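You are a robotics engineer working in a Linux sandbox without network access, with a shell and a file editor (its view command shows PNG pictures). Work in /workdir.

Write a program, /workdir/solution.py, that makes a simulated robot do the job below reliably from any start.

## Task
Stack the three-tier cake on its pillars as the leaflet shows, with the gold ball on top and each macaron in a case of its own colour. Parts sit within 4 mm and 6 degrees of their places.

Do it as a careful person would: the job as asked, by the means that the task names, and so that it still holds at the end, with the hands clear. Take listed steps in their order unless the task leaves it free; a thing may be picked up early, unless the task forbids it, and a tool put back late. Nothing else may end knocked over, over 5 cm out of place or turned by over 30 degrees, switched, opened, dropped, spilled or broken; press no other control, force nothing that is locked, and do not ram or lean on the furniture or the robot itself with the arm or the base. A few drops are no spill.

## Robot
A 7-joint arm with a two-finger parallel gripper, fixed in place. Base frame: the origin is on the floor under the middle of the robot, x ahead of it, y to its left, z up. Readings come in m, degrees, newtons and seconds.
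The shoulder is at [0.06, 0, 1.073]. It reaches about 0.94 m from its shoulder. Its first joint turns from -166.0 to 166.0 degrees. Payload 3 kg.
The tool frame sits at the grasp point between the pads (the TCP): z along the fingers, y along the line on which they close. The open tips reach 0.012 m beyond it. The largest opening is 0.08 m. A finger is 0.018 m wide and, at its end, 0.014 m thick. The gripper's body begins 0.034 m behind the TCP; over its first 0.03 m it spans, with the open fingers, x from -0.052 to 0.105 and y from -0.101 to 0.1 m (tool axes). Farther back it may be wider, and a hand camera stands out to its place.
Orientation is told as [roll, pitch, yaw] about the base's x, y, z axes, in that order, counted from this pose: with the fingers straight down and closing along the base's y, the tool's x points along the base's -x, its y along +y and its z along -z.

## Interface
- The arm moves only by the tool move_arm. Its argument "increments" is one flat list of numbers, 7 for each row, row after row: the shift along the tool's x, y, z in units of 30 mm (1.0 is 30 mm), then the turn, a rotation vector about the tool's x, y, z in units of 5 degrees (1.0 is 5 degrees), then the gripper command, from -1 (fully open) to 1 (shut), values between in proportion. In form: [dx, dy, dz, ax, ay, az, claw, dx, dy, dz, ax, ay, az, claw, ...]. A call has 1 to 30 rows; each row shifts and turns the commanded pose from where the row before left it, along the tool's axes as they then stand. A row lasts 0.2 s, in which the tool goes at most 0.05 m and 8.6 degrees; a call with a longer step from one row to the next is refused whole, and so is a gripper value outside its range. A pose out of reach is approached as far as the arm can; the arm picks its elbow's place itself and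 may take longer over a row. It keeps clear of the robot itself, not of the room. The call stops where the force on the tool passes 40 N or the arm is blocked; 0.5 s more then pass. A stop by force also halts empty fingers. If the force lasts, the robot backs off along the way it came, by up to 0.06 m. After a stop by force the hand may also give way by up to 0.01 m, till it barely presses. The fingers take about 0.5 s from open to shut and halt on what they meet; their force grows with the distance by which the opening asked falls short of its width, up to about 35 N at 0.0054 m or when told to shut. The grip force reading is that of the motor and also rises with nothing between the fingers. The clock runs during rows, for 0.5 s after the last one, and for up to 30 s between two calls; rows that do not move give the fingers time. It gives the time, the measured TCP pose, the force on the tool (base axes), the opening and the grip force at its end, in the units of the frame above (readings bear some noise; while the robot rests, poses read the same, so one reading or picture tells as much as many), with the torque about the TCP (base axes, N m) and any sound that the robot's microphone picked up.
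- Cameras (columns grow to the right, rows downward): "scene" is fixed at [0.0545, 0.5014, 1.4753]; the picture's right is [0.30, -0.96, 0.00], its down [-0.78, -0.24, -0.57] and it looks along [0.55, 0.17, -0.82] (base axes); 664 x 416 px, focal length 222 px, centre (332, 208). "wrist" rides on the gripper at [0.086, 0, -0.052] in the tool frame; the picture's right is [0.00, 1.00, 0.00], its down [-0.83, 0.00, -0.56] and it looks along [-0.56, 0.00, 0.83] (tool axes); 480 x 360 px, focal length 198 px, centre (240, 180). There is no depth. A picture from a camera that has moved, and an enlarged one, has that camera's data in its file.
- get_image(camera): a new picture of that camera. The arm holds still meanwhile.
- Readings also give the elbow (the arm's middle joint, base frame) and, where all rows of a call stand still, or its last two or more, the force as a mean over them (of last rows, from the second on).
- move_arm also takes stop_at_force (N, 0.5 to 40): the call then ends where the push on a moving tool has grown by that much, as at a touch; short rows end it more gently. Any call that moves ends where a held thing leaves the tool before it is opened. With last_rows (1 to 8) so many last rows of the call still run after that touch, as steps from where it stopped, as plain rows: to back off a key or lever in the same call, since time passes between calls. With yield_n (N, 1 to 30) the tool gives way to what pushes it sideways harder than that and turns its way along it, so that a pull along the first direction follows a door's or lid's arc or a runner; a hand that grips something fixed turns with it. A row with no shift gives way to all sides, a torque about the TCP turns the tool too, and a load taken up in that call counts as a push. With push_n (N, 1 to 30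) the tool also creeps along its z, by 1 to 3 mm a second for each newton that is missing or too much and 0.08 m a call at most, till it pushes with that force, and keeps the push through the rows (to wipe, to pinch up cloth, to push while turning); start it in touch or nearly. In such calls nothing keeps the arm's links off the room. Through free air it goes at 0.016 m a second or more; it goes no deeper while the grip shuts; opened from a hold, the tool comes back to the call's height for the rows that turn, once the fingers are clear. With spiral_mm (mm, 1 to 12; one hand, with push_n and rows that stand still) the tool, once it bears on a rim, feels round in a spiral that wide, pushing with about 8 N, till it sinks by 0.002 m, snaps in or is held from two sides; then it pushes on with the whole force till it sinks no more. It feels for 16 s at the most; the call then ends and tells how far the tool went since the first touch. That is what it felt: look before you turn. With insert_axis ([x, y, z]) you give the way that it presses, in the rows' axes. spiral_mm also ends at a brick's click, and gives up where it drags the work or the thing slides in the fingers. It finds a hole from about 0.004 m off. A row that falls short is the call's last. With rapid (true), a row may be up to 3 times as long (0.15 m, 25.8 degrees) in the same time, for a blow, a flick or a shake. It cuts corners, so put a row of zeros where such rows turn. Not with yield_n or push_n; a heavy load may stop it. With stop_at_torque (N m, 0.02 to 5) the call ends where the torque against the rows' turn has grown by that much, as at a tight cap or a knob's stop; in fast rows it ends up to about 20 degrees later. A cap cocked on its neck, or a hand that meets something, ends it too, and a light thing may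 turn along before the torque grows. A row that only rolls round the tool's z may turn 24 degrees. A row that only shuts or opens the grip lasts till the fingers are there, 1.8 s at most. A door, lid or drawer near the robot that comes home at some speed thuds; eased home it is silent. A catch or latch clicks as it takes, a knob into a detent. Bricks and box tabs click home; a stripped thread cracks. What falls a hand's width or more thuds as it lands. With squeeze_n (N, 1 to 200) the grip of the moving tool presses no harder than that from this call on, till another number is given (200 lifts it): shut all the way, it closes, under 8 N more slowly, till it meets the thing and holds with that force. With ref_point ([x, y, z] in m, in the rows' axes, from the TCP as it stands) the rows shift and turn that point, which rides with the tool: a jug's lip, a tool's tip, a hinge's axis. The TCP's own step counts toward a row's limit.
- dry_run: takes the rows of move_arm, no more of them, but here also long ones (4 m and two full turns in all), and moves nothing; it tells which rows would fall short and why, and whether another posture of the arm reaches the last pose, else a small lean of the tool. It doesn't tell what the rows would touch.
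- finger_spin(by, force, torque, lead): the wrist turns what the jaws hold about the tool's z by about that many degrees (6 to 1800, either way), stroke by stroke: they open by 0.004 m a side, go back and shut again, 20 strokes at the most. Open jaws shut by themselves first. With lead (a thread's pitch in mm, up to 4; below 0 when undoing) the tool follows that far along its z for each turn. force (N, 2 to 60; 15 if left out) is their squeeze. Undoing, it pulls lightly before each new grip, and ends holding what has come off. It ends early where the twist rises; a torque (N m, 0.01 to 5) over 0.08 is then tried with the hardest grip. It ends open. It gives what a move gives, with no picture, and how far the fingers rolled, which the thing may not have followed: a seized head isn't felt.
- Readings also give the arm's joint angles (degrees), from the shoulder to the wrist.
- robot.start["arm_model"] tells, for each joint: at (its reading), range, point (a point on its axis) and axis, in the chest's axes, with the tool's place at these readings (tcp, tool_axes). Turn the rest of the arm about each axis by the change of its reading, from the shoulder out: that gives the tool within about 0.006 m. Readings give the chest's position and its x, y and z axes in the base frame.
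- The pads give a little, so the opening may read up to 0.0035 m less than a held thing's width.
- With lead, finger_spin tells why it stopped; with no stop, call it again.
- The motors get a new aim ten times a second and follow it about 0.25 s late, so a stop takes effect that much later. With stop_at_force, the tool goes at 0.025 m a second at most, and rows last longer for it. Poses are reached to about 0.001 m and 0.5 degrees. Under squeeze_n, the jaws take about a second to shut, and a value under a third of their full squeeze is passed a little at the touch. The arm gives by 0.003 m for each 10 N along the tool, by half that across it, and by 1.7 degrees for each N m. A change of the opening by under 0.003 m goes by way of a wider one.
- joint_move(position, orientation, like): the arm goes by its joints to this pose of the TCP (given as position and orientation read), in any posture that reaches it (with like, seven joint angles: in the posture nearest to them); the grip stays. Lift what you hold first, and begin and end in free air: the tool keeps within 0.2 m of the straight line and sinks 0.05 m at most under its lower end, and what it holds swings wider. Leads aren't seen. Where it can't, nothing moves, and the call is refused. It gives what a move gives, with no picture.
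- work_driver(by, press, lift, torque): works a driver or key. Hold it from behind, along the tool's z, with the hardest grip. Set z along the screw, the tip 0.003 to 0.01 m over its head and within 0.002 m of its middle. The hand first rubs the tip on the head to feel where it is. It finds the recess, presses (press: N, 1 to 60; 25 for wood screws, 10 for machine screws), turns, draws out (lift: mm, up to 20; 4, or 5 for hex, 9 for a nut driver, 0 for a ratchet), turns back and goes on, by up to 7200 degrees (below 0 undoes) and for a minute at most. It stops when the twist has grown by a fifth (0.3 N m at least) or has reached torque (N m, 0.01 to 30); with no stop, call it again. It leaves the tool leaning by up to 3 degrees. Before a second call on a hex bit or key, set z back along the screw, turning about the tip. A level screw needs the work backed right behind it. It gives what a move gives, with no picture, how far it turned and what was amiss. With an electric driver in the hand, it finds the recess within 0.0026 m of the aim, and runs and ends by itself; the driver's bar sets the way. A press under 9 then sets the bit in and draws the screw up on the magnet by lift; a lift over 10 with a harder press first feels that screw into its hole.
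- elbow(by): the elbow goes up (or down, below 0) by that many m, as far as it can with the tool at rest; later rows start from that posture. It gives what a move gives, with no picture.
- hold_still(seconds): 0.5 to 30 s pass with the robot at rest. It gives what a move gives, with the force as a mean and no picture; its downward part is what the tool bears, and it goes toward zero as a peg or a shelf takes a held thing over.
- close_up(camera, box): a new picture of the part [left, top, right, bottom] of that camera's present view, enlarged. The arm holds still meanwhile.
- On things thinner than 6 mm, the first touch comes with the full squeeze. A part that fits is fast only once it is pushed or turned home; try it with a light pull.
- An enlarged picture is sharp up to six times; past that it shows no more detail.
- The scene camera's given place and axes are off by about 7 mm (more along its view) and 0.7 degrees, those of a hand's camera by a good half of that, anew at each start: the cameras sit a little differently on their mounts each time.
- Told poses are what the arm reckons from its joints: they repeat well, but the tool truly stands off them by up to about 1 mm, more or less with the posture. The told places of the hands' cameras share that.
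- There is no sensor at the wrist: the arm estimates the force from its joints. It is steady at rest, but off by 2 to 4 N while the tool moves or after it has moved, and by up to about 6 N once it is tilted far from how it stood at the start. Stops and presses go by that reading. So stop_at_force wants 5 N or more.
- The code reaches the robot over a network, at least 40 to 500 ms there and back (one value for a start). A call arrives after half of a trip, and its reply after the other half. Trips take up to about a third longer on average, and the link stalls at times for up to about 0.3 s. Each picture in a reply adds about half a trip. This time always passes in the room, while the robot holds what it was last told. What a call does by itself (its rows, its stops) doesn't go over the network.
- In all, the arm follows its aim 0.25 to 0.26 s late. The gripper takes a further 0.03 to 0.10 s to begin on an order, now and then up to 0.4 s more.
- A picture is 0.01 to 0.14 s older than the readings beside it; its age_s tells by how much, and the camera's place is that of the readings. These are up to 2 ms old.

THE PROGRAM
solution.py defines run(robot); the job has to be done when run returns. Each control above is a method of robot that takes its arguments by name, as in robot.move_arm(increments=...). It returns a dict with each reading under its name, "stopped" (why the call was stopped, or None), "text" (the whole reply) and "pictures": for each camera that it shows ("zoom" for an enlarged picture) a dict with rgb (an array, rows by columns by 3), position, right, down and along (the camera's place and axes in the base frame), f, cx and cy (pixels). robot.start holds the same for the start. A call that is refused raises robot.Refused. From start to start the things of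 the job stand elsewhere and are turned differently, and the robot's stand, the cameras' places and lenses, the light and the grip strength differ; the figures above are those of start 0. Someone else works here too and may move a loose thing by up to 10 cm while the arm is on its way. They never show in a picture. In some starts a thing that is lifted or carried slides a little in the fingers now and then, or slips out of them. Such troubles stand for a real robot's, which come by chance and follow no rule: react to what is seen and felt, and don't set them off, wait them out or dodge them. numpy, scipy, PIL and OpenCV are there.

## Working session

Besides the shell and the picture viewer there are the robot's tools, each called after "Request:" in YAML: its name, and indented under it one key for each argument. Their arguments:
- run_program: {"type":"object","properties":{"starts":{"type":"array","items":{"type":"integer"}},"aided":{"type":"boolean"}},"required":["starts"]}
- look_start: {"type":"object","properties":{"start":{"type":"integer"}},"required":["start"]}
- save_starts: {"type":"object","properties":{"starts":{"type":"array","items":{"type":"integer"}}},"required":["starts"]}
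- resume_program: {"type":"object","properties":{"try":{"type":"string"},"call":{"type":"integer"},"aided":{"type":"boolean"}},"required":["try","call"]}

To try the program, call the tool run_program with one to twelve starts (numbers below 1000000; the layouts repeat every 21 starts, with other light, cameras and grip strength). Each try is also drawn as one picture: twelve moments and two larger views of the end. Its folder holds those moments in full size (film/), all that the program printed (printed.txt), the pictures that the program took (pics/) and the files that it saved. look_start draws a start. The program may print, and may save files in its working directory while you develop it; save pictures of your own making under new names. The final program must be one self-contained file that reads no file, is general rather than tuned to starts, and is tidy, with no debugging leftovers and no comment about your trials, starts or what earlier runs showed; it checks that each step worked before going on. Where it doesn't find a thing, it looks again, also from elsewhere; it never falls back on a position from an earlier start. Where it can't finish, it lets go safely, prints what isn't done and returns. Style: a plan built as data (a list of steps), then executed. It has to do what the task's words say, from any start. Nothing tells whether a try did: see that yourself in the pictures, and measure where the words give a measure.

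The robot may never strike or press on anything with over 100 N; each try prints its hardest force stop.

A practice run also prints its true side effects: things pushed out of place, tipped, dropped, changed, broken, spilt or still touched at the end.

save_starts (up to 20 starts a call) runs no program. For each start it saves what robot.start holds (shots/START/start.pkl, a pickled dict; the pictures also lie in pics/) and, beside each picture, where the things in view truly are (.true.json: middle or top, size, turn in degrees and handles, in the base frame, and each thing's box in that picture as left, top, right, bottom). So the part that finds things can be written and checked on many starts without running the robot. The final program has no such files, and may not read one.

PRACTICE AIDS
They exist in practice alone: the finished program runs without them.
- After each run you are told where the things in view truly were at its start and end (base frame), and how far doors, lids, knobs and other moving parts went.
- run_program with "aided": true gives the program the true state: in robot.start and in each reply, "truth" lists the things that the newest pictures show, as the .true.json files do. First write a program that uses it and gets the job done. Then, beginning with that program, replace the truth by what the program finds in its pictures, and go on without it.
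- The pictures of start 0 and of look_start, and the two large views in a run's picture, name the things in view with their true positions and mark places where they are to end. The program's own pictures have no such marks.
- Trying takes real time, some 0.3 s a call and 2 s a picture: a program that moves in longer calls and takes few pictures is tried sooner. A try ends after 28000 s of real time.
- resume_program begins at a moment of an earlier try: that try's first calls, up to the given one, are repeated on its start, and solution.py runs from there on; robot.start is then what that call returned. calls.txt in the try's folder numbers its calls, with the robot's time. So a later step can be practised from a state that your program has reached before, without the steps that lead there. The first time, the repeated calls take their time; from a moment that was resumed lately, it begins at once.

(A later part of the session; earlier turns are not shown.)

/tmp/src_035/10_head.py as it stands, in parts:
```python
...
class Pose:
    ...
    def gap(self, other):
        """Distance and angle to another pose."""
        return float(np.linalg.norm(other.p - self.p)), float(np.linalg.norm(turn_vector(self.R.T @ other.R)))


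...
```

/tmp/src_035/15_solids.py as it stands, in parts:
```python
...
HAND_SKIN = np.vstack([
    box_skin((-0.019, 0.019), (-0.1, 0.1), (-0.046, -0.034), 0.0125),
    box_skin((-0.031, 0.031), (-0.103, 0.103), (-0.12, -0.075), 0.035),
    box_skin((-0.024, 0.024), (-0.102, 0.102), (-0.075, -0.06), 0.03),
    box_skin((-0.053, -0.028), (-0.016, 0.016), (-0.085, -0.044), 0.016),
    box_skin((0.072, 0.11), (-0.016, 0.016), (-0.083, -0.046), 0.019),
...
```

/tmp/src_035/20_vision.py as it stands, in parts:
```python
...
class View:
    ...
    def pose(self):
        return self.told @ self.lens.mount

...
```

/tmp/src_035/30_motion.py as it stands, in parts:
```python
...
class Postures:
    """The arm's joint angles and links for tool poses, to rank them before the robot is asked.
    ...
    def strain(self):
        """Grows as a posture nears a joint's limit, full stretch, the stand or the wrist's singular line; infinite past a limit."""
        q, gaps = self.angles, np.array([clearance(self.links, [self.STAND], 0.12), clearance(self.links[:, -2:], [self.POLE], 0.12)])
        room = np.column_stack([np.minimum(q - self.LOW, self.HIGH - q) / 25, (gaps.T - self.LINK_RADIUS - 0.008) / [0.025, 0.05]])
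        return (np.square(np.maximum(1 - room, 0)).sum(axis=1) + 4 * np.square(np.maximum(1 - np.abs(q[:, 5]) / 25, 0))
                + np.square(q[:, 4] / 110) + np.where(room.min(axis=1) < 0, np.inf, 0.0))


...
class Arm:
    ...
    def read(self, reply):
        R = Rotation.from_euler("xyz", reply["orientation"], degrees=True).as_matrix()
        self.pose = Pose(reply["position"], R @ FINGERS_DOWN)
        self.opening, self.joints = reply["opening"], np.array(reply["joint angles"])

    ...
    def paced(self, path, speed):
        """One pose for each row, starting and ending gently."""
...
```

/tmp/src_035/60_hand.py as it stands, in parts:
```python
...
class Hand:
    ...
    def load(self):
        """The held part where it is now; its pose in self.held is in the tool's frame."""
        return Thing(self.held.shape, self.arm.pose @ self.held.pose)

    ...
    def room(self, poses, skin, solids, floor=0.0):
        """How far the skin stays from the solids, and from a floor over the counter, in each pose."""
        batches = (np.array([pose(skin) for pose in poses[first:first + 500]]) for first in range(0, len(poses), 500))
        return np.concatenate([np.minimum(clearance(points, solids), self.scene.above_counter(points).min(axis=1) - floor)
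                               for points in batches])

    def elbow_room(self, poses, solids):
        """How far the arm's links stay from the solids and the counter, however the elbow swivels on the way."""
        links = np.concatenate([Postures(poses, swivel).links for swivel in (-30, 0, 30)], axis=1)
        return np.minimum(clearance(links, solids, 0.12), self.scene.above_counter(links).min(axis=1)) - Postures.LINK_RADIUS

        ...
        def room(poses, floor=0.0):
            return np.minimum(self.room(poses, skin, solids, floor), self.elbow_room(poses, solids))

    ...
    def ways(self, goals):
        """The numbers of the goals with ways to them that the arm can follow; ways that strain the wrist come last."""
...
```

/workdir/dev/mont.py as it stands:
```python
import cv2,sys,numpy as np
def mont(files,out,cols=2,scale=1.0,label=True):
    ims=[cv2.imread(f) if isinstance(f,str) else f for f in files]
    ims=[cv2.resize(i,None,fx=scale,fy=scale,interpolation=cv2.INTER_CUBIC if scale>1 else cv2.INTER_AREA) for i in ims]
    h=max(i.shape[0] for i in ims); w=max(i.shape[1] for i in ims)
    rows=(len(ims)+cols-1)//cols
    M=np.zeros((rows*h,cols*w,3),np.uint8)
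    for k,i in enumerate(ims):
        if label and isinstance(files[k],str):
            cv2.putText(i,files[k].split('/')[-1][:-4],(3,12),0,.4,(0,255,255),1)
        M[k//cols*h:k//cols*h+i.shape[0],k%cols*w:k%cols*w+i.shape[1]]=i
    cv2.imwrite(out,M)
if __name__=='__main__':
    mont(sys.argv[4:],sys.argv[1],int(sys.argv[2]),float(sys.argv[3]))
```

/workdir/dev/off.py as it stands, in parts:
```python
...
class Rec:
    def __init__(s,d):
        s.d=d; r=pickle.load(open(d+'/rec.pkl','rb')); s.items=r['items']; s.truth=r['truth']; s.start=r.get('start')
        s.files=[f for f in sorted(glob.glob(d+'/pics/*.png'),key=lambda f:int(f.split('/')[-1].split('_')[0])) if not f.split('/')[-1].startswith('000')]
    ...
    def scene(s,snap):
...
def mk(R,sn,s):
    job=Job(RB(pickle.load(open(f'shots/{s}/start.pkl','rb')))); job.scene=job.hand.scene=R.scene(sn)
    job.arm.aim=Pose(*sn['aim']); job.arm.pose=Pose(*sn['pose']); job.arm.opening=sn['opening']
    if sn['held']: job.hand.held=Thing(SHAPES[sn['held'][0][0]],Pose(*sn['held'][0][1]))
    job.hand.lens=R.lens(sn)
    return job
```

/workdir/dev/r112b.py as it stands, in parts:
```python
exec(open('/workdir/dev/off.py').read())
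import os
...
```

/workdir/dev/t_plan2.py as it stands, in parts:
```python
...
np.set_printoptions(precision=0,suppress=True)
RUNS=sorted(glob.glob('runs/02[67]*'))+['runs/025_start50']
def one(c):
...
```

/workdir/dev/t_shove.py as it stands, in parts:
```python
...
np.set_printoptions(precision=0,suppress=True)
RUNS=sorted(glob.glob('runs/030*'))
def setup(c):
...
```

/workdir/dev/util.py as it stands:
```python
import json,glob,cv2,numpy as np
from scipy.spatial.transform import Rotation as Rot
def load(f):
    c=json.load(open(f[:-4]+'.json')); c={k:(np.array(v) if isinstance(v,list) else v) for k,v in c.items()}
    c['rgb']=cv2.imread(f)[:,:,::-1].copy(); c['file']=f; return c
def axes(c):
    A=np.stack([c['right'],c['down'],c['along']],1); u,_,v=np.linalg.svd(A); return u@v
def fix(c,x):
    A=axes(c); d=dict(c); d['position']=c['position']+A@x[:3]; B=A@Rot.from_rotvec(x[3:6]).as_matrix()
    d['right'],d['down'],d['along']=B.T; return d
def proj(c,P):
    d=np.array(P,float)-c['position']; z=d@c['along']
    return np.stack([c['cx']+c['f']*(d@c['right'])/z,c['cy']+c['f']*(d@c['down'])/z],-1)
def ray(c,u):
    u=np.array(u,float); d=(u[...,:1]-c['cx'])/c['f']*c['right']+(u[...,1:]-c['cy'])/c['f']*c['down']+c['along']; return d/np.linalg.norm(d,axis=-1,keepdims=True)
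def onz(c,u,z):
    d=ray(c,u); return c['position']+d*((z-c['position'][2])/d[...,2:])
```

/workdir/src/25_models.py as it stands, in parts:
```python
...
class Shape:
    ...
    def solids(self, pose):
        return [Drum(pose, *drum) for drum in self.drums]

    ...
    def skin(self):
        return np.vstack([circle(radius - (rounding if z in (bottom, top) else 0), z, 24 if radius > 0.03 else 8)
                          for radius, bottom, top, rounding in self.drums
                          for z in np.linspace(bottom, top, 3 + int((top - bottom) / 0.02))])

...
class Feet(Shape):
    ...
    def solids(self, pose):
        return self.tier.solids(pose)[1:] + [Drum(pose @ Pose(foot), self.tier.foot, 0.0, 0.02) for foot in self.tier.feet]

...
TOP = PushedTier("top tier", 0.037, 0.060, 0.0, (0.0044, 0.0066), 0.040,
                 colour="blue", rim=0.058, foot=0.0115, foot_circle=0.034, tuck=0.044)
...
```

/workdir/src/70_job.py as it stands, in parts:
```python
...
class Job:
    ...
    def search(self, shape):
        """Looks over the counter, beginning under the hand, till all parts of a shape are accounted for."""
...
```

View /tmp/m.png

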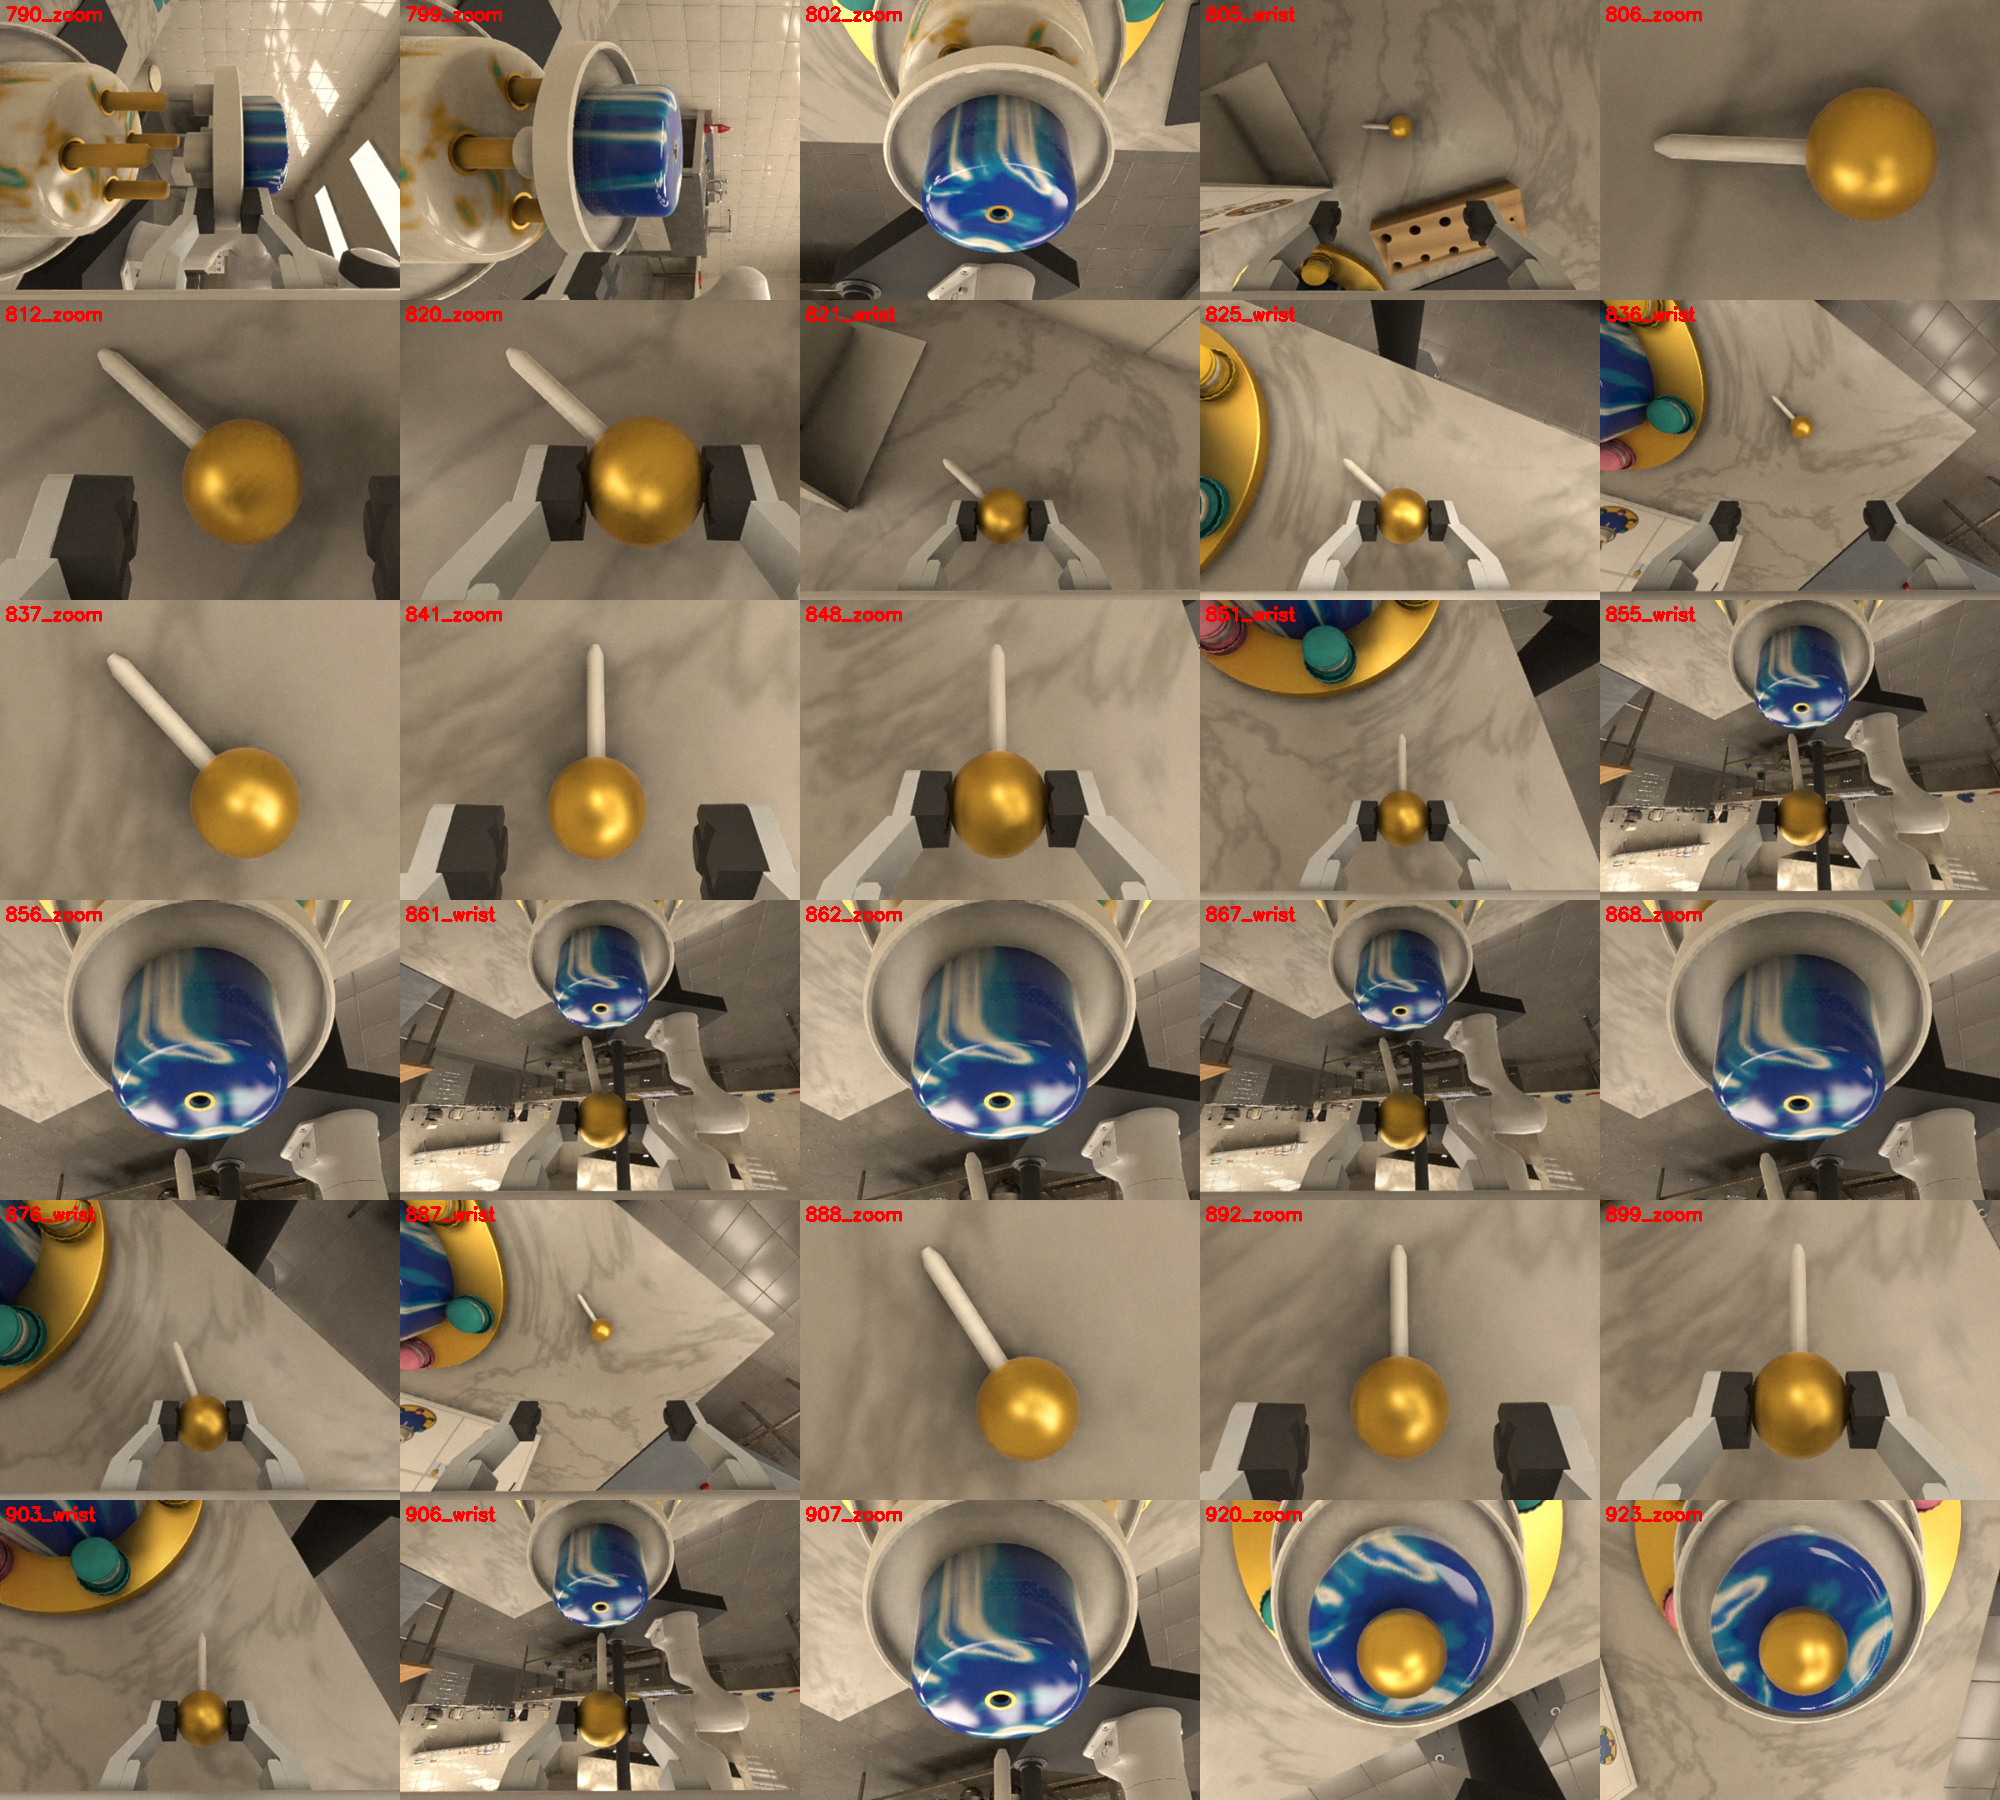

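```bash
cd /workdir; cat > dev/t_room.py <<'EOF'
exec(open('/workdir/dev/off.py').read())
np.set_printoptions(precision=1,suppress=True)
out={}
for d in sorted(glob.glob('runs/02[67]*')+glob.glob('runs/030*')):
    if not glob.glob(d+'/rec.pkl'): continue
    R=Rec(d); s=int(d.split('start')[1])%21
    for it in R.items:
        if it['name']=='lower':
            sn=it['before']; job=mk(R,sn,s%10); h=job.hand
            goal=Pose(*it['args'][0][1])@h.held.pose.inverse; so=job.scene.solids()
            out.setdefault(h.held.shape.name.replace('pink','').replace('teal','').replace('yellow',''),[]).append((round(1e3*h.room([goal],HAND_SKIN,so)[0],1),round(1e3*h.elbow_room([goal],so)[0],1),round(goal.gap(Pose(*sn['aim']))[1],1),d[5:],sn['n'],it.get('result')))
for k,v in out.items():
    print(k,len(v)); print('  hand',sorted(v)[:6]); print('  elbow',sorted(v,key=lambda x:x[1])[:3]); print('  turn',sorted(v,key=lambda x:-x[2])[:8])
EOF
OMP_NUM_THREADS=1 python3 dev/t_room.py 2>&1 | sed 's/np.float64//g; s/np.True_/T/g; s/np.False_/F/g'
```

```text
 macaron 194
  hand [((9.6), (60.0), 8.4, '030_start96', 159, T), ((10.1), (60.0), 0.5, '026_start51', 202, T), ((10.2), (60.0), 0.3, '030_start99', 183, T), ((10.5), (60.0), 0.2, '030_start101', 170, T), ((11.1), (60.0), 0.6, '030_start93', 210, T), ((11.3), (60.0), 0.5, '027_start17', 665, T)]
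  elbow [((21.9), (38.9), 1.6, '026_start70', 251, T), ((25.8), (56.7), 0.5, '027_start14', 234, T), ((20.1), (57.0), 0.6, '027_start13', 343, T)]
  turn [((9.6), (60.0), 8.4, '030_start96', 159, T), ((17.2), (60.0), 7.7, '030_start102', 210, T), ((25.7), (60.0), 2.9, '026_start65', 71, T), ((25.5), (60.0), 2.7, '030_start101', 138, T), ((27.9), (60.0), 2.4, '026_start71', 234, T), ((16.3), (60.0), 2.4, '030_start101', 201, T), ((17.9), (60.0), 2.1, '026_start71', 101, T), ((26.0), (60.0), 2.0, '027_start17', 630, T)]
long pillar 121
  hand [((17.7), (60.0), 0.7, '027_start10', 390, True), ((17.9), (60.0), 1.0, '027_start12', 350, True), ((21.2), (60.0), 0.2, '030_start96', 363, True), ((21.7), (60.0), 0.1, '026_start45', 391, True), ((22.8), (60.0), 0.4, '030_start94', 431, True), ((23.0), (60.0), 0.2, '026_start43', 499, True)]
  elbow [((53.2), (60.0), 0.6, '026_start43', 300, True), ((28.5), (60.0), 0.3, '026_start43', 334, True), ((25.5), (60.0), 1.2, '026_start43', 401, False)]
  turn [((29.3), (60.0), 1.4, '026_start69', 314, True), ((60.0), (60.0), 1.3, '026_start69', 280, True), ((25.5), (60.0), 1.2, '026_start43', 401, False), ((30.1), (60.0), 1.1, '027_start13', 443, True), ((26.3), (60.0), 1.0, '026_start43', 407, False), ((17.9), (60.0), 1.0, '027_start12', 350, True), ((28.1), (60.0), 0.9, '026_start71', 301, True), ((60.0), (60.0), 0.9, '030_start89', 268, True)]
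middle tier 28
  hand [((12.4), (60.0), 1.6, '027_start13', 567, T), ((12.7), (60.0), 0.2, '026_start65', 468, T), ((12.7), (60.0), 0.2, '027_start10', 517, T), ((12.7), (60.0), 0.7, '030_start100', 459, T), ((12.7), (60.0), 2.9, '030_start89', 458, T), ((12.8), (60.0), 0.7, '027_start16', 458, T)]
  elbow [((14.4), (58.6), 1.1, '030_start101', 474, T), ((14.0), (60.0), 0.6, '026_start43', 591, T), ((13.3), (60.0), 0.8, '026_start45', 511, T)]
  turn [((12.7), (60.0), 2.9, '030_start89', 458, T), ((12.4), (60.0), 1.6, '027_start13', 567, T), ((14.3), (60.0), 1.3, '030_start96', 501, T), ((14.4), (58.6), 1.1, '030_start101', 474, T), ((13.8), (60.0), 1.0, '027_start12', 615, T), ((14.1), (60.0), 0.9, '030_start99', 494, T), ((13.3), (60.0), 0.8, '026_start45', 511, T), ((12.8), (60.0), 0.7, '027_start16', 458, T)]
short pillar 133
  hand [((17.4), (60.0), 0.4, '026_start71', 623, True), ((17.5), (60.0), 2.3, '030_start97', 600, False), ((17.6), (60.0), 0.5, '026_start70', 602, True), ((17.7), (60.0), 2.5, '030_start97', 606, True), ((17.8), (60.0), 0.2, '026_start71', 599, False), ((17.8), (60.0), 0.4, '026_start71', 605, False)]
  elbow [((60.0), (60.0), 0.8, '026_start43', 622, True), ((38.4), (60.0), 4.0, '026_start43', 655, False), ((38.5), (60.0), 0.7, '026_start43', 661, False)]
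  turn [((23.0), (60.0), 5.7, '026_start43', 700, False), ((28.3), (60.0), 5.6, '026_start43', 706, True), ((60.0), (60.0), 4.2, '027_start10', 548, False), ((38.4), (60.0), 4.0, '026_start43', 655, False), ((24.1), (60.0), 4.0, '026_start69', 549, True), ((17.9), (60.0), 3.9, '026_start71', 587, False), ((26.1), (60.0), 3.0, '030_start94', 621, True), ((17.7), (60.0), 2.5, '030_start97', 606, True)]
top tier 25
  hand [((5.6), (60.0), 0.9, '030_start94', 725, T), ((5.8), (60.0), 0.8, '030_start101', 675, T), ((6.3), (60.0), 0.7, '027_start15', 835, T), ((6.7), (60.0), 0.5, '026_start65', 667, T), ((6.9), (60.0), 0.3, '026_start43', 807, T), ((6.9), (60.0), 0.8, '027_start18', 658, T)]
  elbow [((6.9), (60.0), 0.3, '026_start43', 807, T), ((9.4), (60.0), 0.4, '026_start45', 711, T), ((6.7), (60.0), 0.5, '026_start65', 667, T)]
  turn [((8.2), (60.0), 15.6, '030_start100', 709, T), ((8.1), (60.0), 3.0, '030_start93', 668, T), ((10.4), (60.0), 1.7, '027_start14', 729, T), ((7.2), (60.0), 1.2, '027_start10', 752, T), ((12.4), (60.0), 1.0, '027_start11', 685, T), ((11.9), (60.0), 1.0, '027_start16', 662, T), ((10.7), (60.0), 0.9, '026_start69', 686, T), ((7.1), (60.0), 0.9, '030_start102', 666, T)]
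gold ball 53
  hand [((8.0), (60.0), 45.8, '026_start69', 756, True), ((16.9), (60.0), 33.8, '026_start70', 733, True), ((21.5), (60.0), 3.0, '026_start45', 825, True), ((25.0), (60.0), 0.2, '026_start45', 752, T), ((25.2), (60.0), 0.1, '030_start102', 699, T), ((25.9), (60.0), 0.1, '030_start20', 723, T)]
  elbow [((52.7), (60.0), 0.9, '026_start43', 838, T), ((27.8), (60.0), 15.9, '026_start43', 868, False), ((40.5), (60.0), 0.9, '026_start43', 876, True)]
  turn [((8.0), (60.0), 45.8, '026_start69', 756, True), ((36.5), (60.0), 38.4, '027_start18', 724, T), ((16.9), (60.0), 33.8, '026_start70', 733, True), ((27.8), (60.0), 15.9, '026_start43', 868, False), ((46.2), (60.0), 14.3, '026_start45', 782, False), ((29.4), (60.0), 9.0, '026_start45', 790, False), ((37.8), (60.0), 6.3, '026_start69', 747, False), ((35.4), (60.0), 6.2, '026_start65', 737, False)]
```

```bash
cd /workdir; grep -n -A32 '== top tier' runs/030_start100/log.txt | cut -c1-260 | head -70
```

```text
168:[604 p151] == top tier onto the short pillars 0
169-[609 p153] remeasure top tier True [0.99, 0.99] no truth (0.1)
170-[615 p155] find_feet [0.92, 0.89] no truth (1.1)
171-[615 p155] choose_grips 0  (0.0)
172-[615 p155] slides_to_edge 7 from [-179.7   57.1    0. ] yaw 37 to [-344.7   27.     0. ] yaw 37 grip 10 (0.8)
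173-[619 p156] remeasure top tier True [0.91, 0.87] no truth (0.2)
174-[624 p157] reach_for 0.53 (0.6)
175-[625 p157]    stopped: stopped in row 30: the force on the tool changed by as much as was asked; the commanded pose now lies on the r [0.3, -1.4, 1.0]
176-[628 p157] slide top tier to [-344.7   27.     0. ] [106.3 429.  775.6] r 0.43 q [ 83. -21.  20. -42.] lean 8 real q [ 80.5   8.3  -1.2 150.9 -17.   25.2 -50.5] (0.6)
177-[632 p159] remeasure top tier True [0.96, 0.96] no truth (0.1)
178-[638 p161] find_feet [0.87, 0.89] no truth (1.2)
179-[638 p161] choose_grips 0  (0.0)
180-[638 p161] slides_to_edge 11 from [-319.2   32.     0. ] yaw 44 to [-319.2   27.     0. ] yaw 44 grip 90 (1.3)
181-[642 p162] remeasure top tier True [0.91, 0.9] no truth (0.3)
182-[647 p163] reach_for 0.66 (0.3)
183-[651 p163] slide top tier to [-319.2   27.     0. ] [120.6 490.2 771.8] r 0.49 q [  81.   15.   37. -157.] lean 15 real q [  74.8   21.8    5.4  128.    10.1   43.2 -153.2] (0.4)
184-[655 p165] remeasure top tier True [0.97, 0.97] no truth (0.2)
185-[661 p167] find_feet [0.86, 0.87] no truth (1.3)
186-[661 p167] choose_grips 0  (0.0)
187-[661 p167] slides_to_edge 5 from [-320.7   27.3    0. ] yaw 40 to [-350.7   27.     0. ] yaw 40 grip 1 (0.8)
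188-[665 p168] remeasure top tier True [0.9, 0.84] no truth (0.2)
189-[670 p169] reach_for 0.95 (0.3)
190-[674 p169] slide top tier to [-350.7   27.     0. ] [ 95.5 425.4 775.6] r 0.43 q [ 85. -18.  21. -34.] lean 8 real q [ 99.4  10.  -13.5 148.5  -8.9  27.2 -41.5] (0.3)
191-[678 p171] remeasure top tier True [0.97, 0.97] no truth (0.1)
192-[684 p173] find_feet [0.9, 0.89] no truth (1.1)
193-[684 p173] choose_grips 2 [ -2.2 444.2 763.6] r 0.45 q [126. -78.  92. -98.] lean 90 (0.0)
194-[688 p174] remeasure top tier True [0.94, 0.91] no truth (0.2)
195-[693 p175] reach_for 0.82 (0.4)
196-[695 p175] grasp [ -2.8 443.6 763.5] r 0.45 q [126. -78.  92. -98.] lean 90 real q [124.3, 49.0, 1.1, 122.9, -79.1, 92.7, -97.9] open 13.8 (0.4)
197-[700 p176] measure_held [0.88, 0.88] open 13.8 g38.3 in hand [ 0.2  6.8 60.5] axis [-0.1 89.1] no truth (0.3)
198-[703 p176]    stopped: stopped in row 10: the arm was blocked; the commanded pose is now the measured one [4.7, -2.2, -4.3]
199-[703 p176] travel TROUBLE Trouble the arm was stopped: stopped in row 10: the arm was blocked; the commanded pose is now the measured one
200-[703 p176] TROUBLE Trouble the arm was stopped: stopped in row 10: the arm was blocked; the commanded pose is now the measured one 
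201:[705 p176] == top tier onto the short pillars 1
202-[708 p177] measure_held [0.68, 0.94] open 13.8 g38.7 in hand [13.   6.  58.8] axis [ 0.  88.3] no truth (0.3)
203-[709 p178] track 0.78 moved [0.7 0.2 0.6] -0.7 (0.2)
204-[712 p178] lower True off [-0.6 -1.2 -0.4] hand [488.3 316.3 964.8] r 0.53 q [ 16.  56. 122. -54.] lean 92 (0.0)
205-[721 p180] inspect 0.78 off seat [-0.7 -1.5 -0.6] no truth (0.2)
206-[721 p180] == gold ball into the top tier 0
207-[726 p182] remeasure gold ball True [1.0, 1.0] no truth (0.1)
208-[726 p182] choose_grips 1 [694.5 -52.2 761.5] r 0.64 q [  -6.   -5.  -23. -179.] lean 36 (0.0)
209-[728 p182] swing False [ -20.   40.    9.  104. -135.   -2.  -58.] -> [ -20.   40.    9.  104. -135.   -2.  -58.] z 0.81
210-[731 p183] remeasure gold ball True [0.83, 1.0] no truth (0.1)
211-[735 p183] grasp [694.4 -51.4 760.8] r 0.64 q [  -5.   -2.  -26. -181.] lean 37 real q [-26.3, 46.8, 16.9, 102.2, -142.5, 5.4, -54.5] open 30.7 (0.2)
212-[738 p184] measure_held [0.99, 0.99] open 30.7 g19.0 in hand [ 1.1 -0.1  5.4] axis [-38.1   1.1] no truth (0.1)
213-[746 p187] track 0.94 moved [-0.1 -0.3  0.1] -0.1 (0.1)
214-[751 p187] lower True off [-0.5 -0.3  0.8] hand [ 431.5  333.9 1024.1] r 0.50 q [  40.    4.  100. -172.] lean 38 (0.0)
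215-[763 p189] stick False 0 [19, 20]
216-[763 p189] inspect 1.0 off seat [0.4 0.6 1.8] no truth (3.2)
217-[765 p189] end real 1838 cpu 93
```

```bash
cd /workdir; python3 - <<'EOF'
import cv2,numpy as np,glob
ims=[]
for s in (105,106,107,108,109,110,111,114,116,119):
    im=cv2.imread(f'runs/035_start{s}/film.png')[600:,:640]; cv2.putText(im,str(s),(5,25),0,.9,(0,0,255),2); ims.append(im)
ims+= [ims[0]*0]*2
cv2.imwrite('/tmp/ends.png',np.vstack([np.hstack(ims[i:i+3]) for i in range(0,12,3)]))
EOF
```

```text
(no output)
```

View /tmp/ends.png

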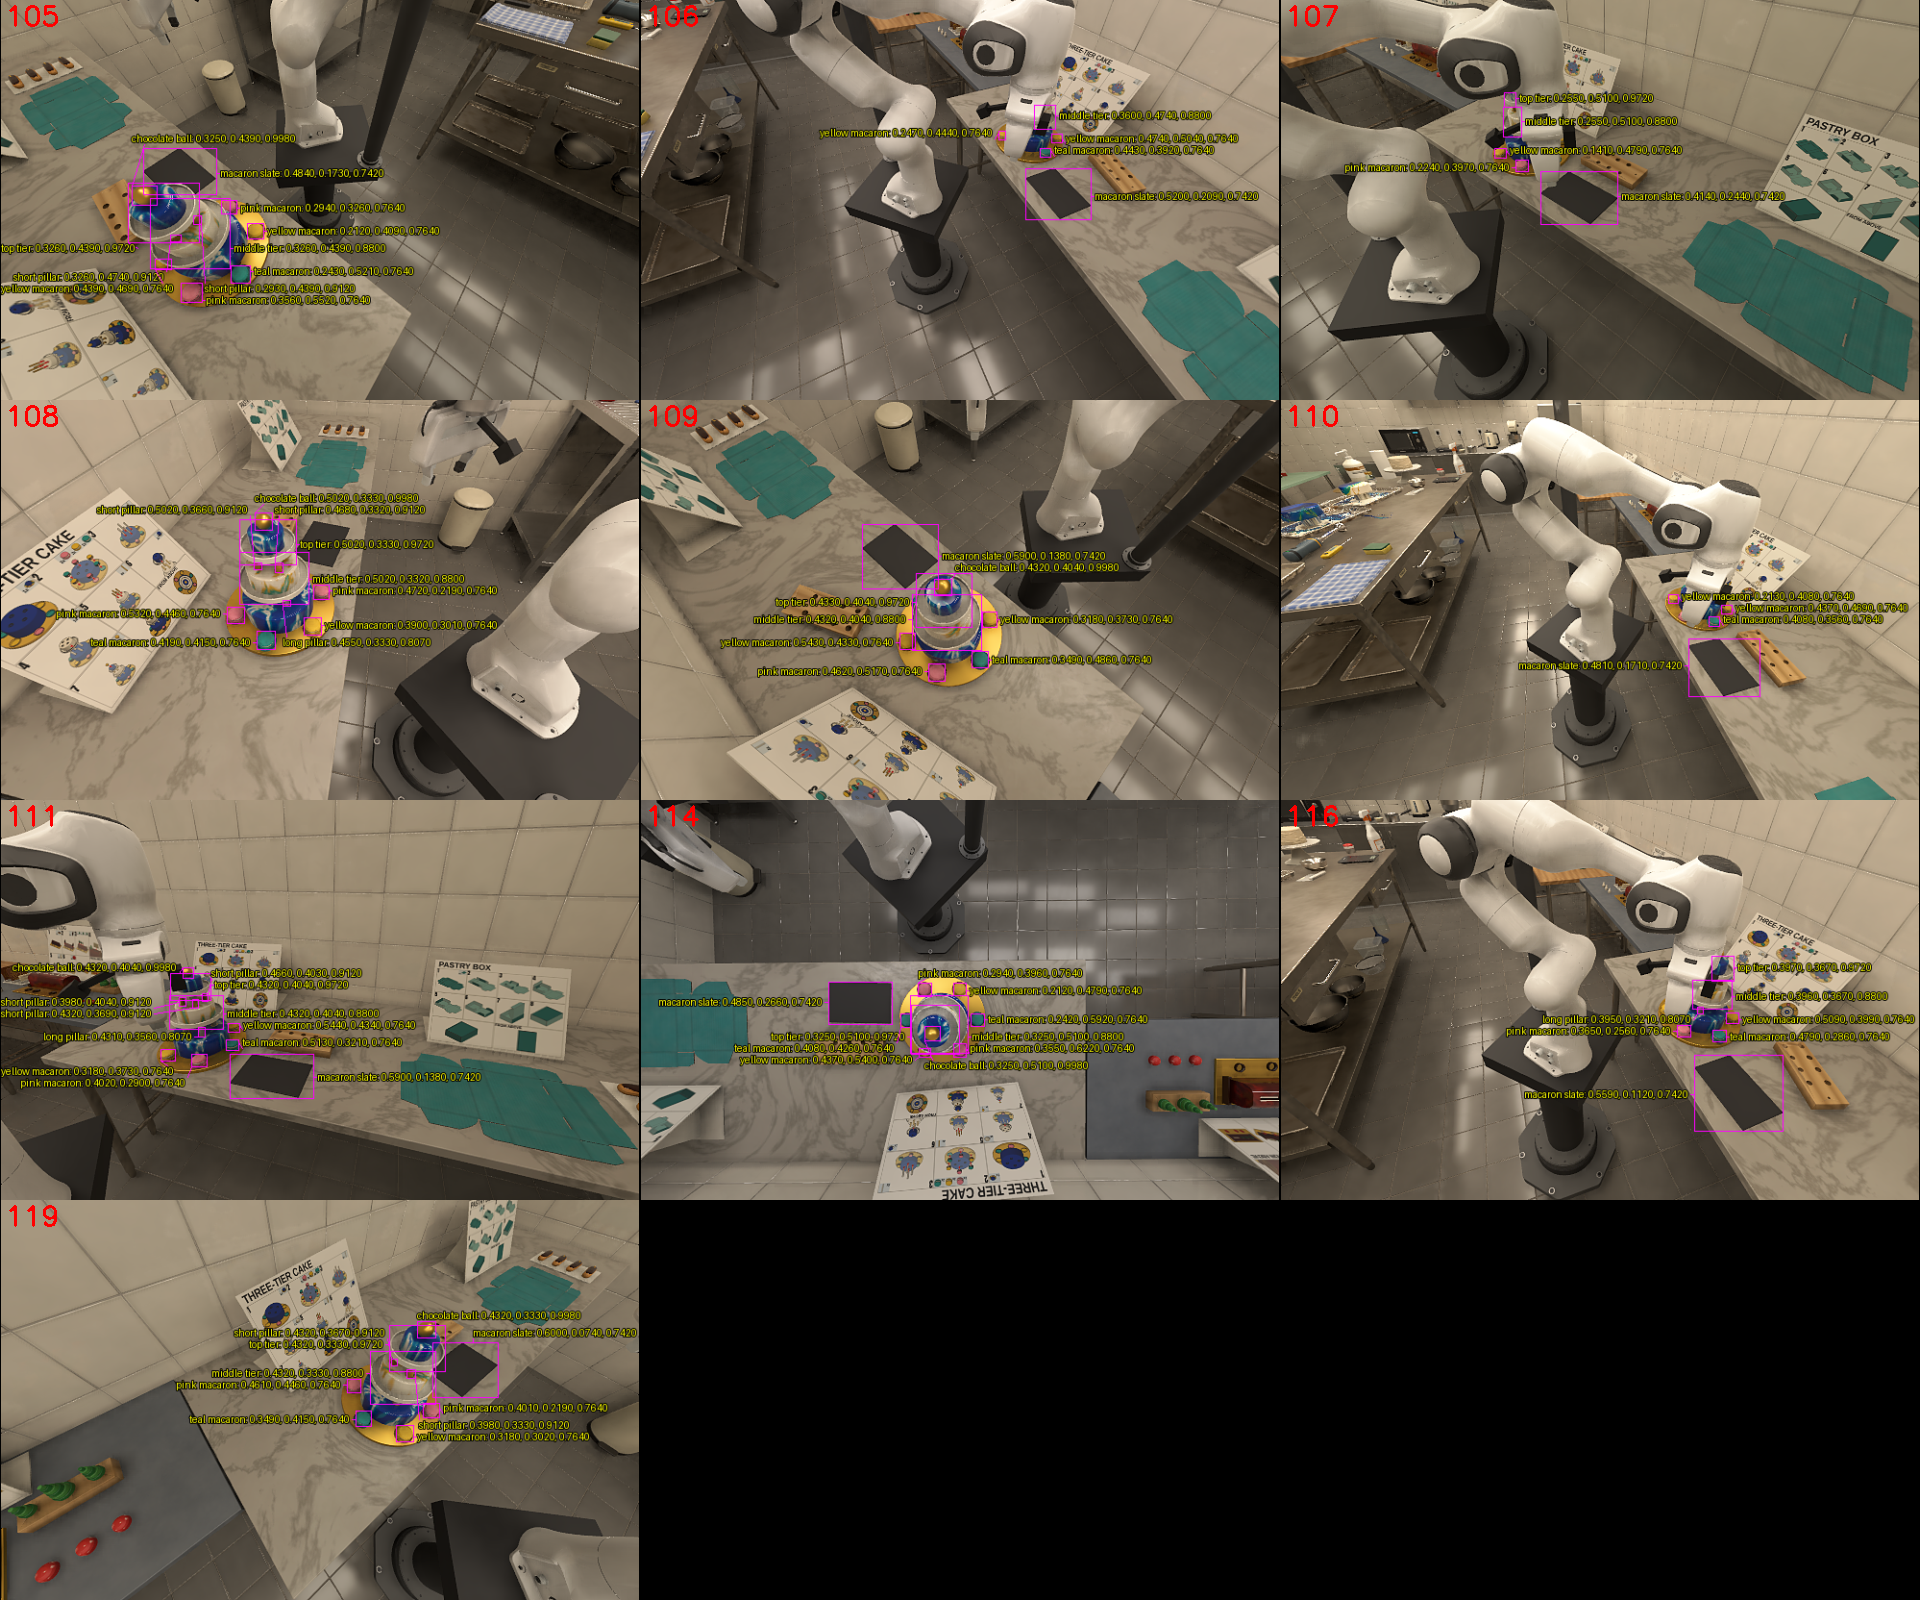

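```bash
cd /workdir; cat > /tmp/b.py <<'EOF'
exec(open('/workdir/dev/off.py').read())
np.set_printoptions(precision=0,suppress=True)
R=Rec('runs/030_start100')
k=[i for i,it in enumerate(R.items) if it.get('trouble')][0]
for it in R.items[k-1:k+3]:
    sn=it['before']; print(it['name'],sn['n'],sn['pose'][0]*1e3,Postures([Pose(*sn['pose'])]).angles[0])
it=R.items[k]; job=mk(R,it['before'],6); h=job.hand; h.arm.can_follow=lambda p:True
goals=[Pose(*g[1]) for g in it['args']]
n,path=next(h.ways(goals)); rows=h.arm.paced(path,TOP.speed); print(n,len(rows))
P=Postures(rows); so=job.scene.solids()
for i,(p,q) in enumerate(zip(rows,P.angles)):
    if i%2: print(i+1,p.p*1e3,q,round(1e3*h.room([p],h.skin(),so)[0]),(p(h.held.middle)*1e3), round(P.strain[i],1), 'wrist',P.links[i,-2]*1e3)
print(R.start['joint angles'] if R.start else None); print(json.load(open('runs/030_start100/pics/000_scene.json'))['position'])
EOF
OMP_NUM_THREADS=1 python3 /tmp/b.py; sed -n 698,708p runs/030_start100/calls.txt; ls runs/030_start100/film
```

```text
measure_held 699 [114. 518. 859.] [ 107.   34.    0.  130.  -96.   88. -106.]
travel 700 [114. 518. 859.] [ 107.   34.    0.  130.  -96.   88. -106.]
measure_held 707 [ 487.  320. 1003.] [ 19.  50.   0.  75.  50. 135. -50.]
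track 708 [ 487.  320. 1003.] [ 19.  50.   0.  75.  50. 135. -50.]
0 51
2 [114. 518. 887.] [ 107.   30.    0.  132.  -96.   88. -109.] 42 [169. 543. 894.] 0.8 wrist [-67. 408. 969.]
4 [114. 518. 934.] [ 107.   22.    0.  135.  -96.   88. -113.] 60 [169. 543. 941.] 0.8 wrist [ -65.  402. 1014.]
6 [114. 518. 981.] [ 107.   15.    0.  137.  -96.   87. -118.] 60 [169. 543. 988.] 0.8 wrist [ -62.  396. 1057.]
8 [ 114.  518. 1028.] [ 107.    8.    0.  138.  -96.   87. -124.] 60 [ 169.  543. 1035.] 0.8 wrist [ -59.  389. 1100.]
10 [ 114.  518. 1075.] [ 107.    2.    0.  139.  -96.   86. -130.] 60 [ 169.  543. 1082.] 0.8 wrist [ -56.  383. 1142.]
12 [ 133.  508. 1079.] [ 106.    5.    0.  134.  -88.   93. -131.] 60 [ 192.  522. 1086.] 0.6 wrist [ -59.  405. 1144.]
14 [ 153.  498. 1079.] [ 105.    9.    0.  129.  -80.  100. -132.] 60 [ 214.  499. 1086.] 0.5 wrist [ -56.  435. 1143.]
16 [ 174.  487. 1079.] [ 103.   13.    0.  122.  -73.  106. -132.] 60 [ 233.  476. 1086.] 0.4 wrist [ -44.  468. 1143.]
18 [ 194.  476. 1079.] [  99.   18.    0.  116.  -67.  113. -132.] 60 [ 250.  454. 1086.] 0.4 wrist [ -23.  502. 1142.]
20 [ 215.  466. 1079.] [  96.   22.    0.  109.  -62.  119. -132.] 60 [ 265.  432. 1086.] 0.3 wrist [   8.  536. 1143.]
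22 [ 235.  455. 1079.] [  91.   27.    0.  102.  -56.  125. -131.] 60 [ 277.  412. 1086.] 0.3 wrist [  47.  566. 1143.]
24 [ 255.  444. 1079.] [  87.   31.    0.   95.  -51.  132. -130.] 60 [ 288.  393. 1086.] 0.2 wrist [  95.  592. 1144.]
26 [ 276.  434. 1079.] [  82.   35.    0.   87.  -47.  138. -128.] 60 [ 297.  377. 1086.] 0.2 wrist [ 151.  612. 1146.]
28 [ 296.  423. 1079.] [  76.   40.    0.   79.  -41.  144. -125.] 60 [ 306.  363. 1086.] 0.1 wrist [ 214.  623. 1148.]
30 [ 317.  412. 1079.] [  71.   45.    0.   71.  -36.  151. -122.] 60 [ 314.  352. 1086.] 0.1 wrist [ 281.  625. 1151.]
32 [ 337.  402. 1079.] [  65.   49.    0.   62.  -29.  157. -117.] 60 [ 322.  343. 1086.] 0.2 wrist [ 353.  616. 1155.]
34 [ 357.  391. 1079.] [  58.   54.    0.   52.  -19.  163. -108.] 57 [ 331.  337. 1086.] 0.6 wrist [ 427.  592. 1159.]
36 [ 378.  380. 1079.] [ 51.  59.   0.  43.  -4. 169. -94.] 32 [ 341.  333. 1086.] 1.4 wrist [ 504.  549. 1163.]
38 [ 398.  369. 1079.] [ 43.  61.   0.  40.  18. 169. -72.] 20 [ 352.  331. 1086.] 1.6 wrist [ 577.  484. 1159.]
40 [ 419.  359. 1079.] [ 37.  58.   0.  47.  31. 164. -60.] 23 [ 365.  330. 1086.] 1.0 wrist [ 625.  420. 1152.]
42 [ 439.  348. 1079.] [ 31.  54.   0.  55.  40. 157. -53.] 21 [ 381.  331. 1086.] 0.4 wrist [ 656.  357. 1146.]
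44 [ 459.  337. 1079.] [ 26.  50.   0.  62.  46. 150. -48.] 30 [ 399.  332. 1086.] 0.2 wrist [ 674.  296. 1141.]
46 [ 480.  327. 1079.] [ 21.  46.   0.  70.  51. 143. -45.] 47 [ 420.  334. 1086.] 0.2 wrist [ 682.  239. 1138.]
48 [ 490.  321. 1055.] [ 19.  46.   0.  74.  52. 138. -46.] 53 [ 431.  335. 1063.] 0.2 wrist [ 682.  215. 1115.]
50 [ 490.  321. 1012.] [ 19.  49.   0.  74.  50. 136. -50.] 32 [ 431.  335. 1020.] 0.2 wrist [ 683.  219. 1076.]
[-0.1, -26.9, 0.4, 143.7, 0.2, 63.2, 0.1]
[0.0557, 0.5005, 1.3162]
698 1171.0 s dry_run
699 1175.5 s move_arm
700 1175.8 s close_up
701 1177.0 s dry_run
702 1184.0 s move_arm
703 1186.9 s move_arm
704 1188.6 s move_arm
705 1190.5 s elbow
706 1191.0 s dry_run
707 1196.1 s move_arm
708 1196.5 s close_up
00_0s.png
01_41s.png
02_108s.png
03_152s.png
04_216s.png
05_300s.png
06_463s.png
07_637s.png
08_794s.png
09_929s.png
10_1144s.png
11_1301s.png
```

```bash
cd /workdir; grep -E '^\[(14[0-9]|15[0-9]|16[0-9]) ' runs/030_start96/log.txt | cut -c1-200; echo; grep -E '^\[(19[0-9]|20[0-9]|21[0-9]) ' runs/030_start102/log.txt | cut -c1-200; python3 - <<'EOF'
import glob,re,numpy as np
rows=[]
for f in glob.glob('/workdir/runs/02[4-7]*/log.txt')+glob.glob('/workdir/runs/030*/log.txt'):
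    cur=None; prev=None
    for l in open(f):
        if '] == ' in l: cur='macaron' in l; prev=None
        m=re.search(r'measure_held \[([\d.]+), ([\d.]+)\].*in hand \[(.*?)\] axis \[(.*?)\](.*)',l)
        if m and cur:
            a,b=float(m[1]),float(m[2]); p=np.array(m[3].split(),float); ax=np.array(m[4].split(),float)
            if b>a+.03: rows.append((a,b,None if prev is None else ((p-prev[0]).round(1).tolist(),(ax-prev[1]).round(1).tolist()),m[5][:50],f[14:26]))
            prev=(p,ax)
for r in sorted(rows,key=lambda r:r[0]): print(r)
EOF
```

```text
[140 p37] measure_held [0.66, 0.67] open 42.4 g10.5 in hand [-4.7  1.4  9.8] axis [18.3  0.7] no truth (0.1)
[141 p38] track 0.95 moved [ 0.1 -0.1 -0.6] -0.1 (0.1)
[144 p38]    stopped: stopped in row 6: the force on the tool changed by as much as was asked; the commanded pose now lies on the ro [0.5, 0.1, 2.4]
[144 p38] lower False off [-0.  -0.5  5.9] hand [385.4 379.  780.6] r 0.50 q [ 52. -37.  31. -50.] lean 18 (0.0)
[146 p39] measure_held [0.74, 0.74] open 42.4 g10.2 in hand [-4.3  1.3  9.5] axis [17.3  1.4] no truth (0.1)
[147 p40] track 0.98 moved [ 0.2 -0.2 -0.4] -0.1 (0.1)
[150 p40]    stopped: stopped in row 6: the force on the tool changed by as much as was asked; the commanded pose now lies on the ro [1.8, -0.7, 1.1]
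[150 p40] lower False off [-0.1 -0.4  5.5] hand [386.7 377.6 780.2] r 0.50 q [ 51. -35.  31. -53.] lean 17 (0.0)
[152 p41] measure_held [0.74, 0.74] open 42.4 g9.5 in hand [-5.1  1.2  9.8] axis [17.4  2.4] no truth (0.1)
[153 p42] track 0.9 moved [0.2 0.  0.1] 0.0 (0.1)
[156 p42]    stopped: stopped in row 7: the force on the tool changed by as much as was asked; the commanded pose now lies on the ro [2.2, -1.0, -0.6]
[156 p42] lower False off [0.5 0.3 4.2] hand [384.8 380.9 779.7] r 0.50 q [ 52. -34.  32. -53.] lean 18 (0.0)
[158 p43] measure_held [0.72, 0.84] open 42.4 g9.7 in hand [-9.   0.9 14.4] axis [9.2 3.9] no truth (0.1)
[159 p44] track 0.94 moved [ 0.3 -0.1 -0. ] -0.0 (0.1)
[162 p44] lower True off [-0.6  0.2 -1.4] hand [390.2 377.6 778.6] r 0.50 q [ 50. -20.  28. -68.] lean 10 (0.0)

[192 p50] remeasure yellow macaron True [1.0, 1.0] no truth (0.1)
[192 p50] choose_grips 6 [416.5 268.5 767.1] r 0.45 q [36. 17. 28. 51.] lean 12 (0.1)
[194 p50] swing False [ 59.  17. -22. 140.  25.  36.  47.] -> [ 59.  17. -22. 140.  25.  36.  47.] z 0.82
[197 p51] remeasure yellow macaron True [1.0, 1.0] no truth (0.1)
[206 p52] measure_held [1.0, 1.0] open 39.9 g10.2 in hand [-2.9 -1.2  9.7] axis [30.8  1.3] no truth (0.1)
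[209 p53] measure_held [0.92, 1.0] open 39.9 g10.4 in hand [-8.5  0.2 11.4] axis [23.1  0.9] no truth (0.1)
[210 p54] track 0.87 moved [-0.6  0.6 -0.4] -0.1 (0.1)
[213 p54] lower True off [0.6 0.6 1. ] hand [470.4 502.8 778.5] r 0.65 q [49.  9. 70. 14.] lean 23 (0.0)
(0.57, 0.73, None, ' err [ 3.4 -0.5 -0.2] tilt 2.4/19 (0.1)', '025_start50/')
(0.67, 0.73, ([-0.2, 0.3, 2.1], [-7.9, -1.8]), ' err [-1.7  2.7 -1.2] tilt 8.0/18 (0.2)', '025_start50/')
(0.68, 1.0, ([3.2, -0.6, 7.4], [-0.2, 1.9]), ' err [ 0.8  0.3 -0. ] tilt 1.8/2 (0.2)', '025_start42/')
(0.72, 0.84, ([-3.9, -0.3, 4.6], [-8.2, 1.5]), ' no truth (0.1)', '030_start96/')
(0.8, 1.0, ([-3.3, -0.7, 5.3], [1.0, 0.6]), ' err [-0.7  1.  -0.3] tilt 1.2/1 (0.1)', '026_start43/')
(0.88, 0.99, None, ' err [-1.2 -0.8  1.4] tilt 1.6/1 (0.1)', '026_start45/')
(0.92, 1.0, ([-5.6, 1.4, 1.7], [-7.7, -0.4]), ' no truth (0.1)', '030_start102')
```

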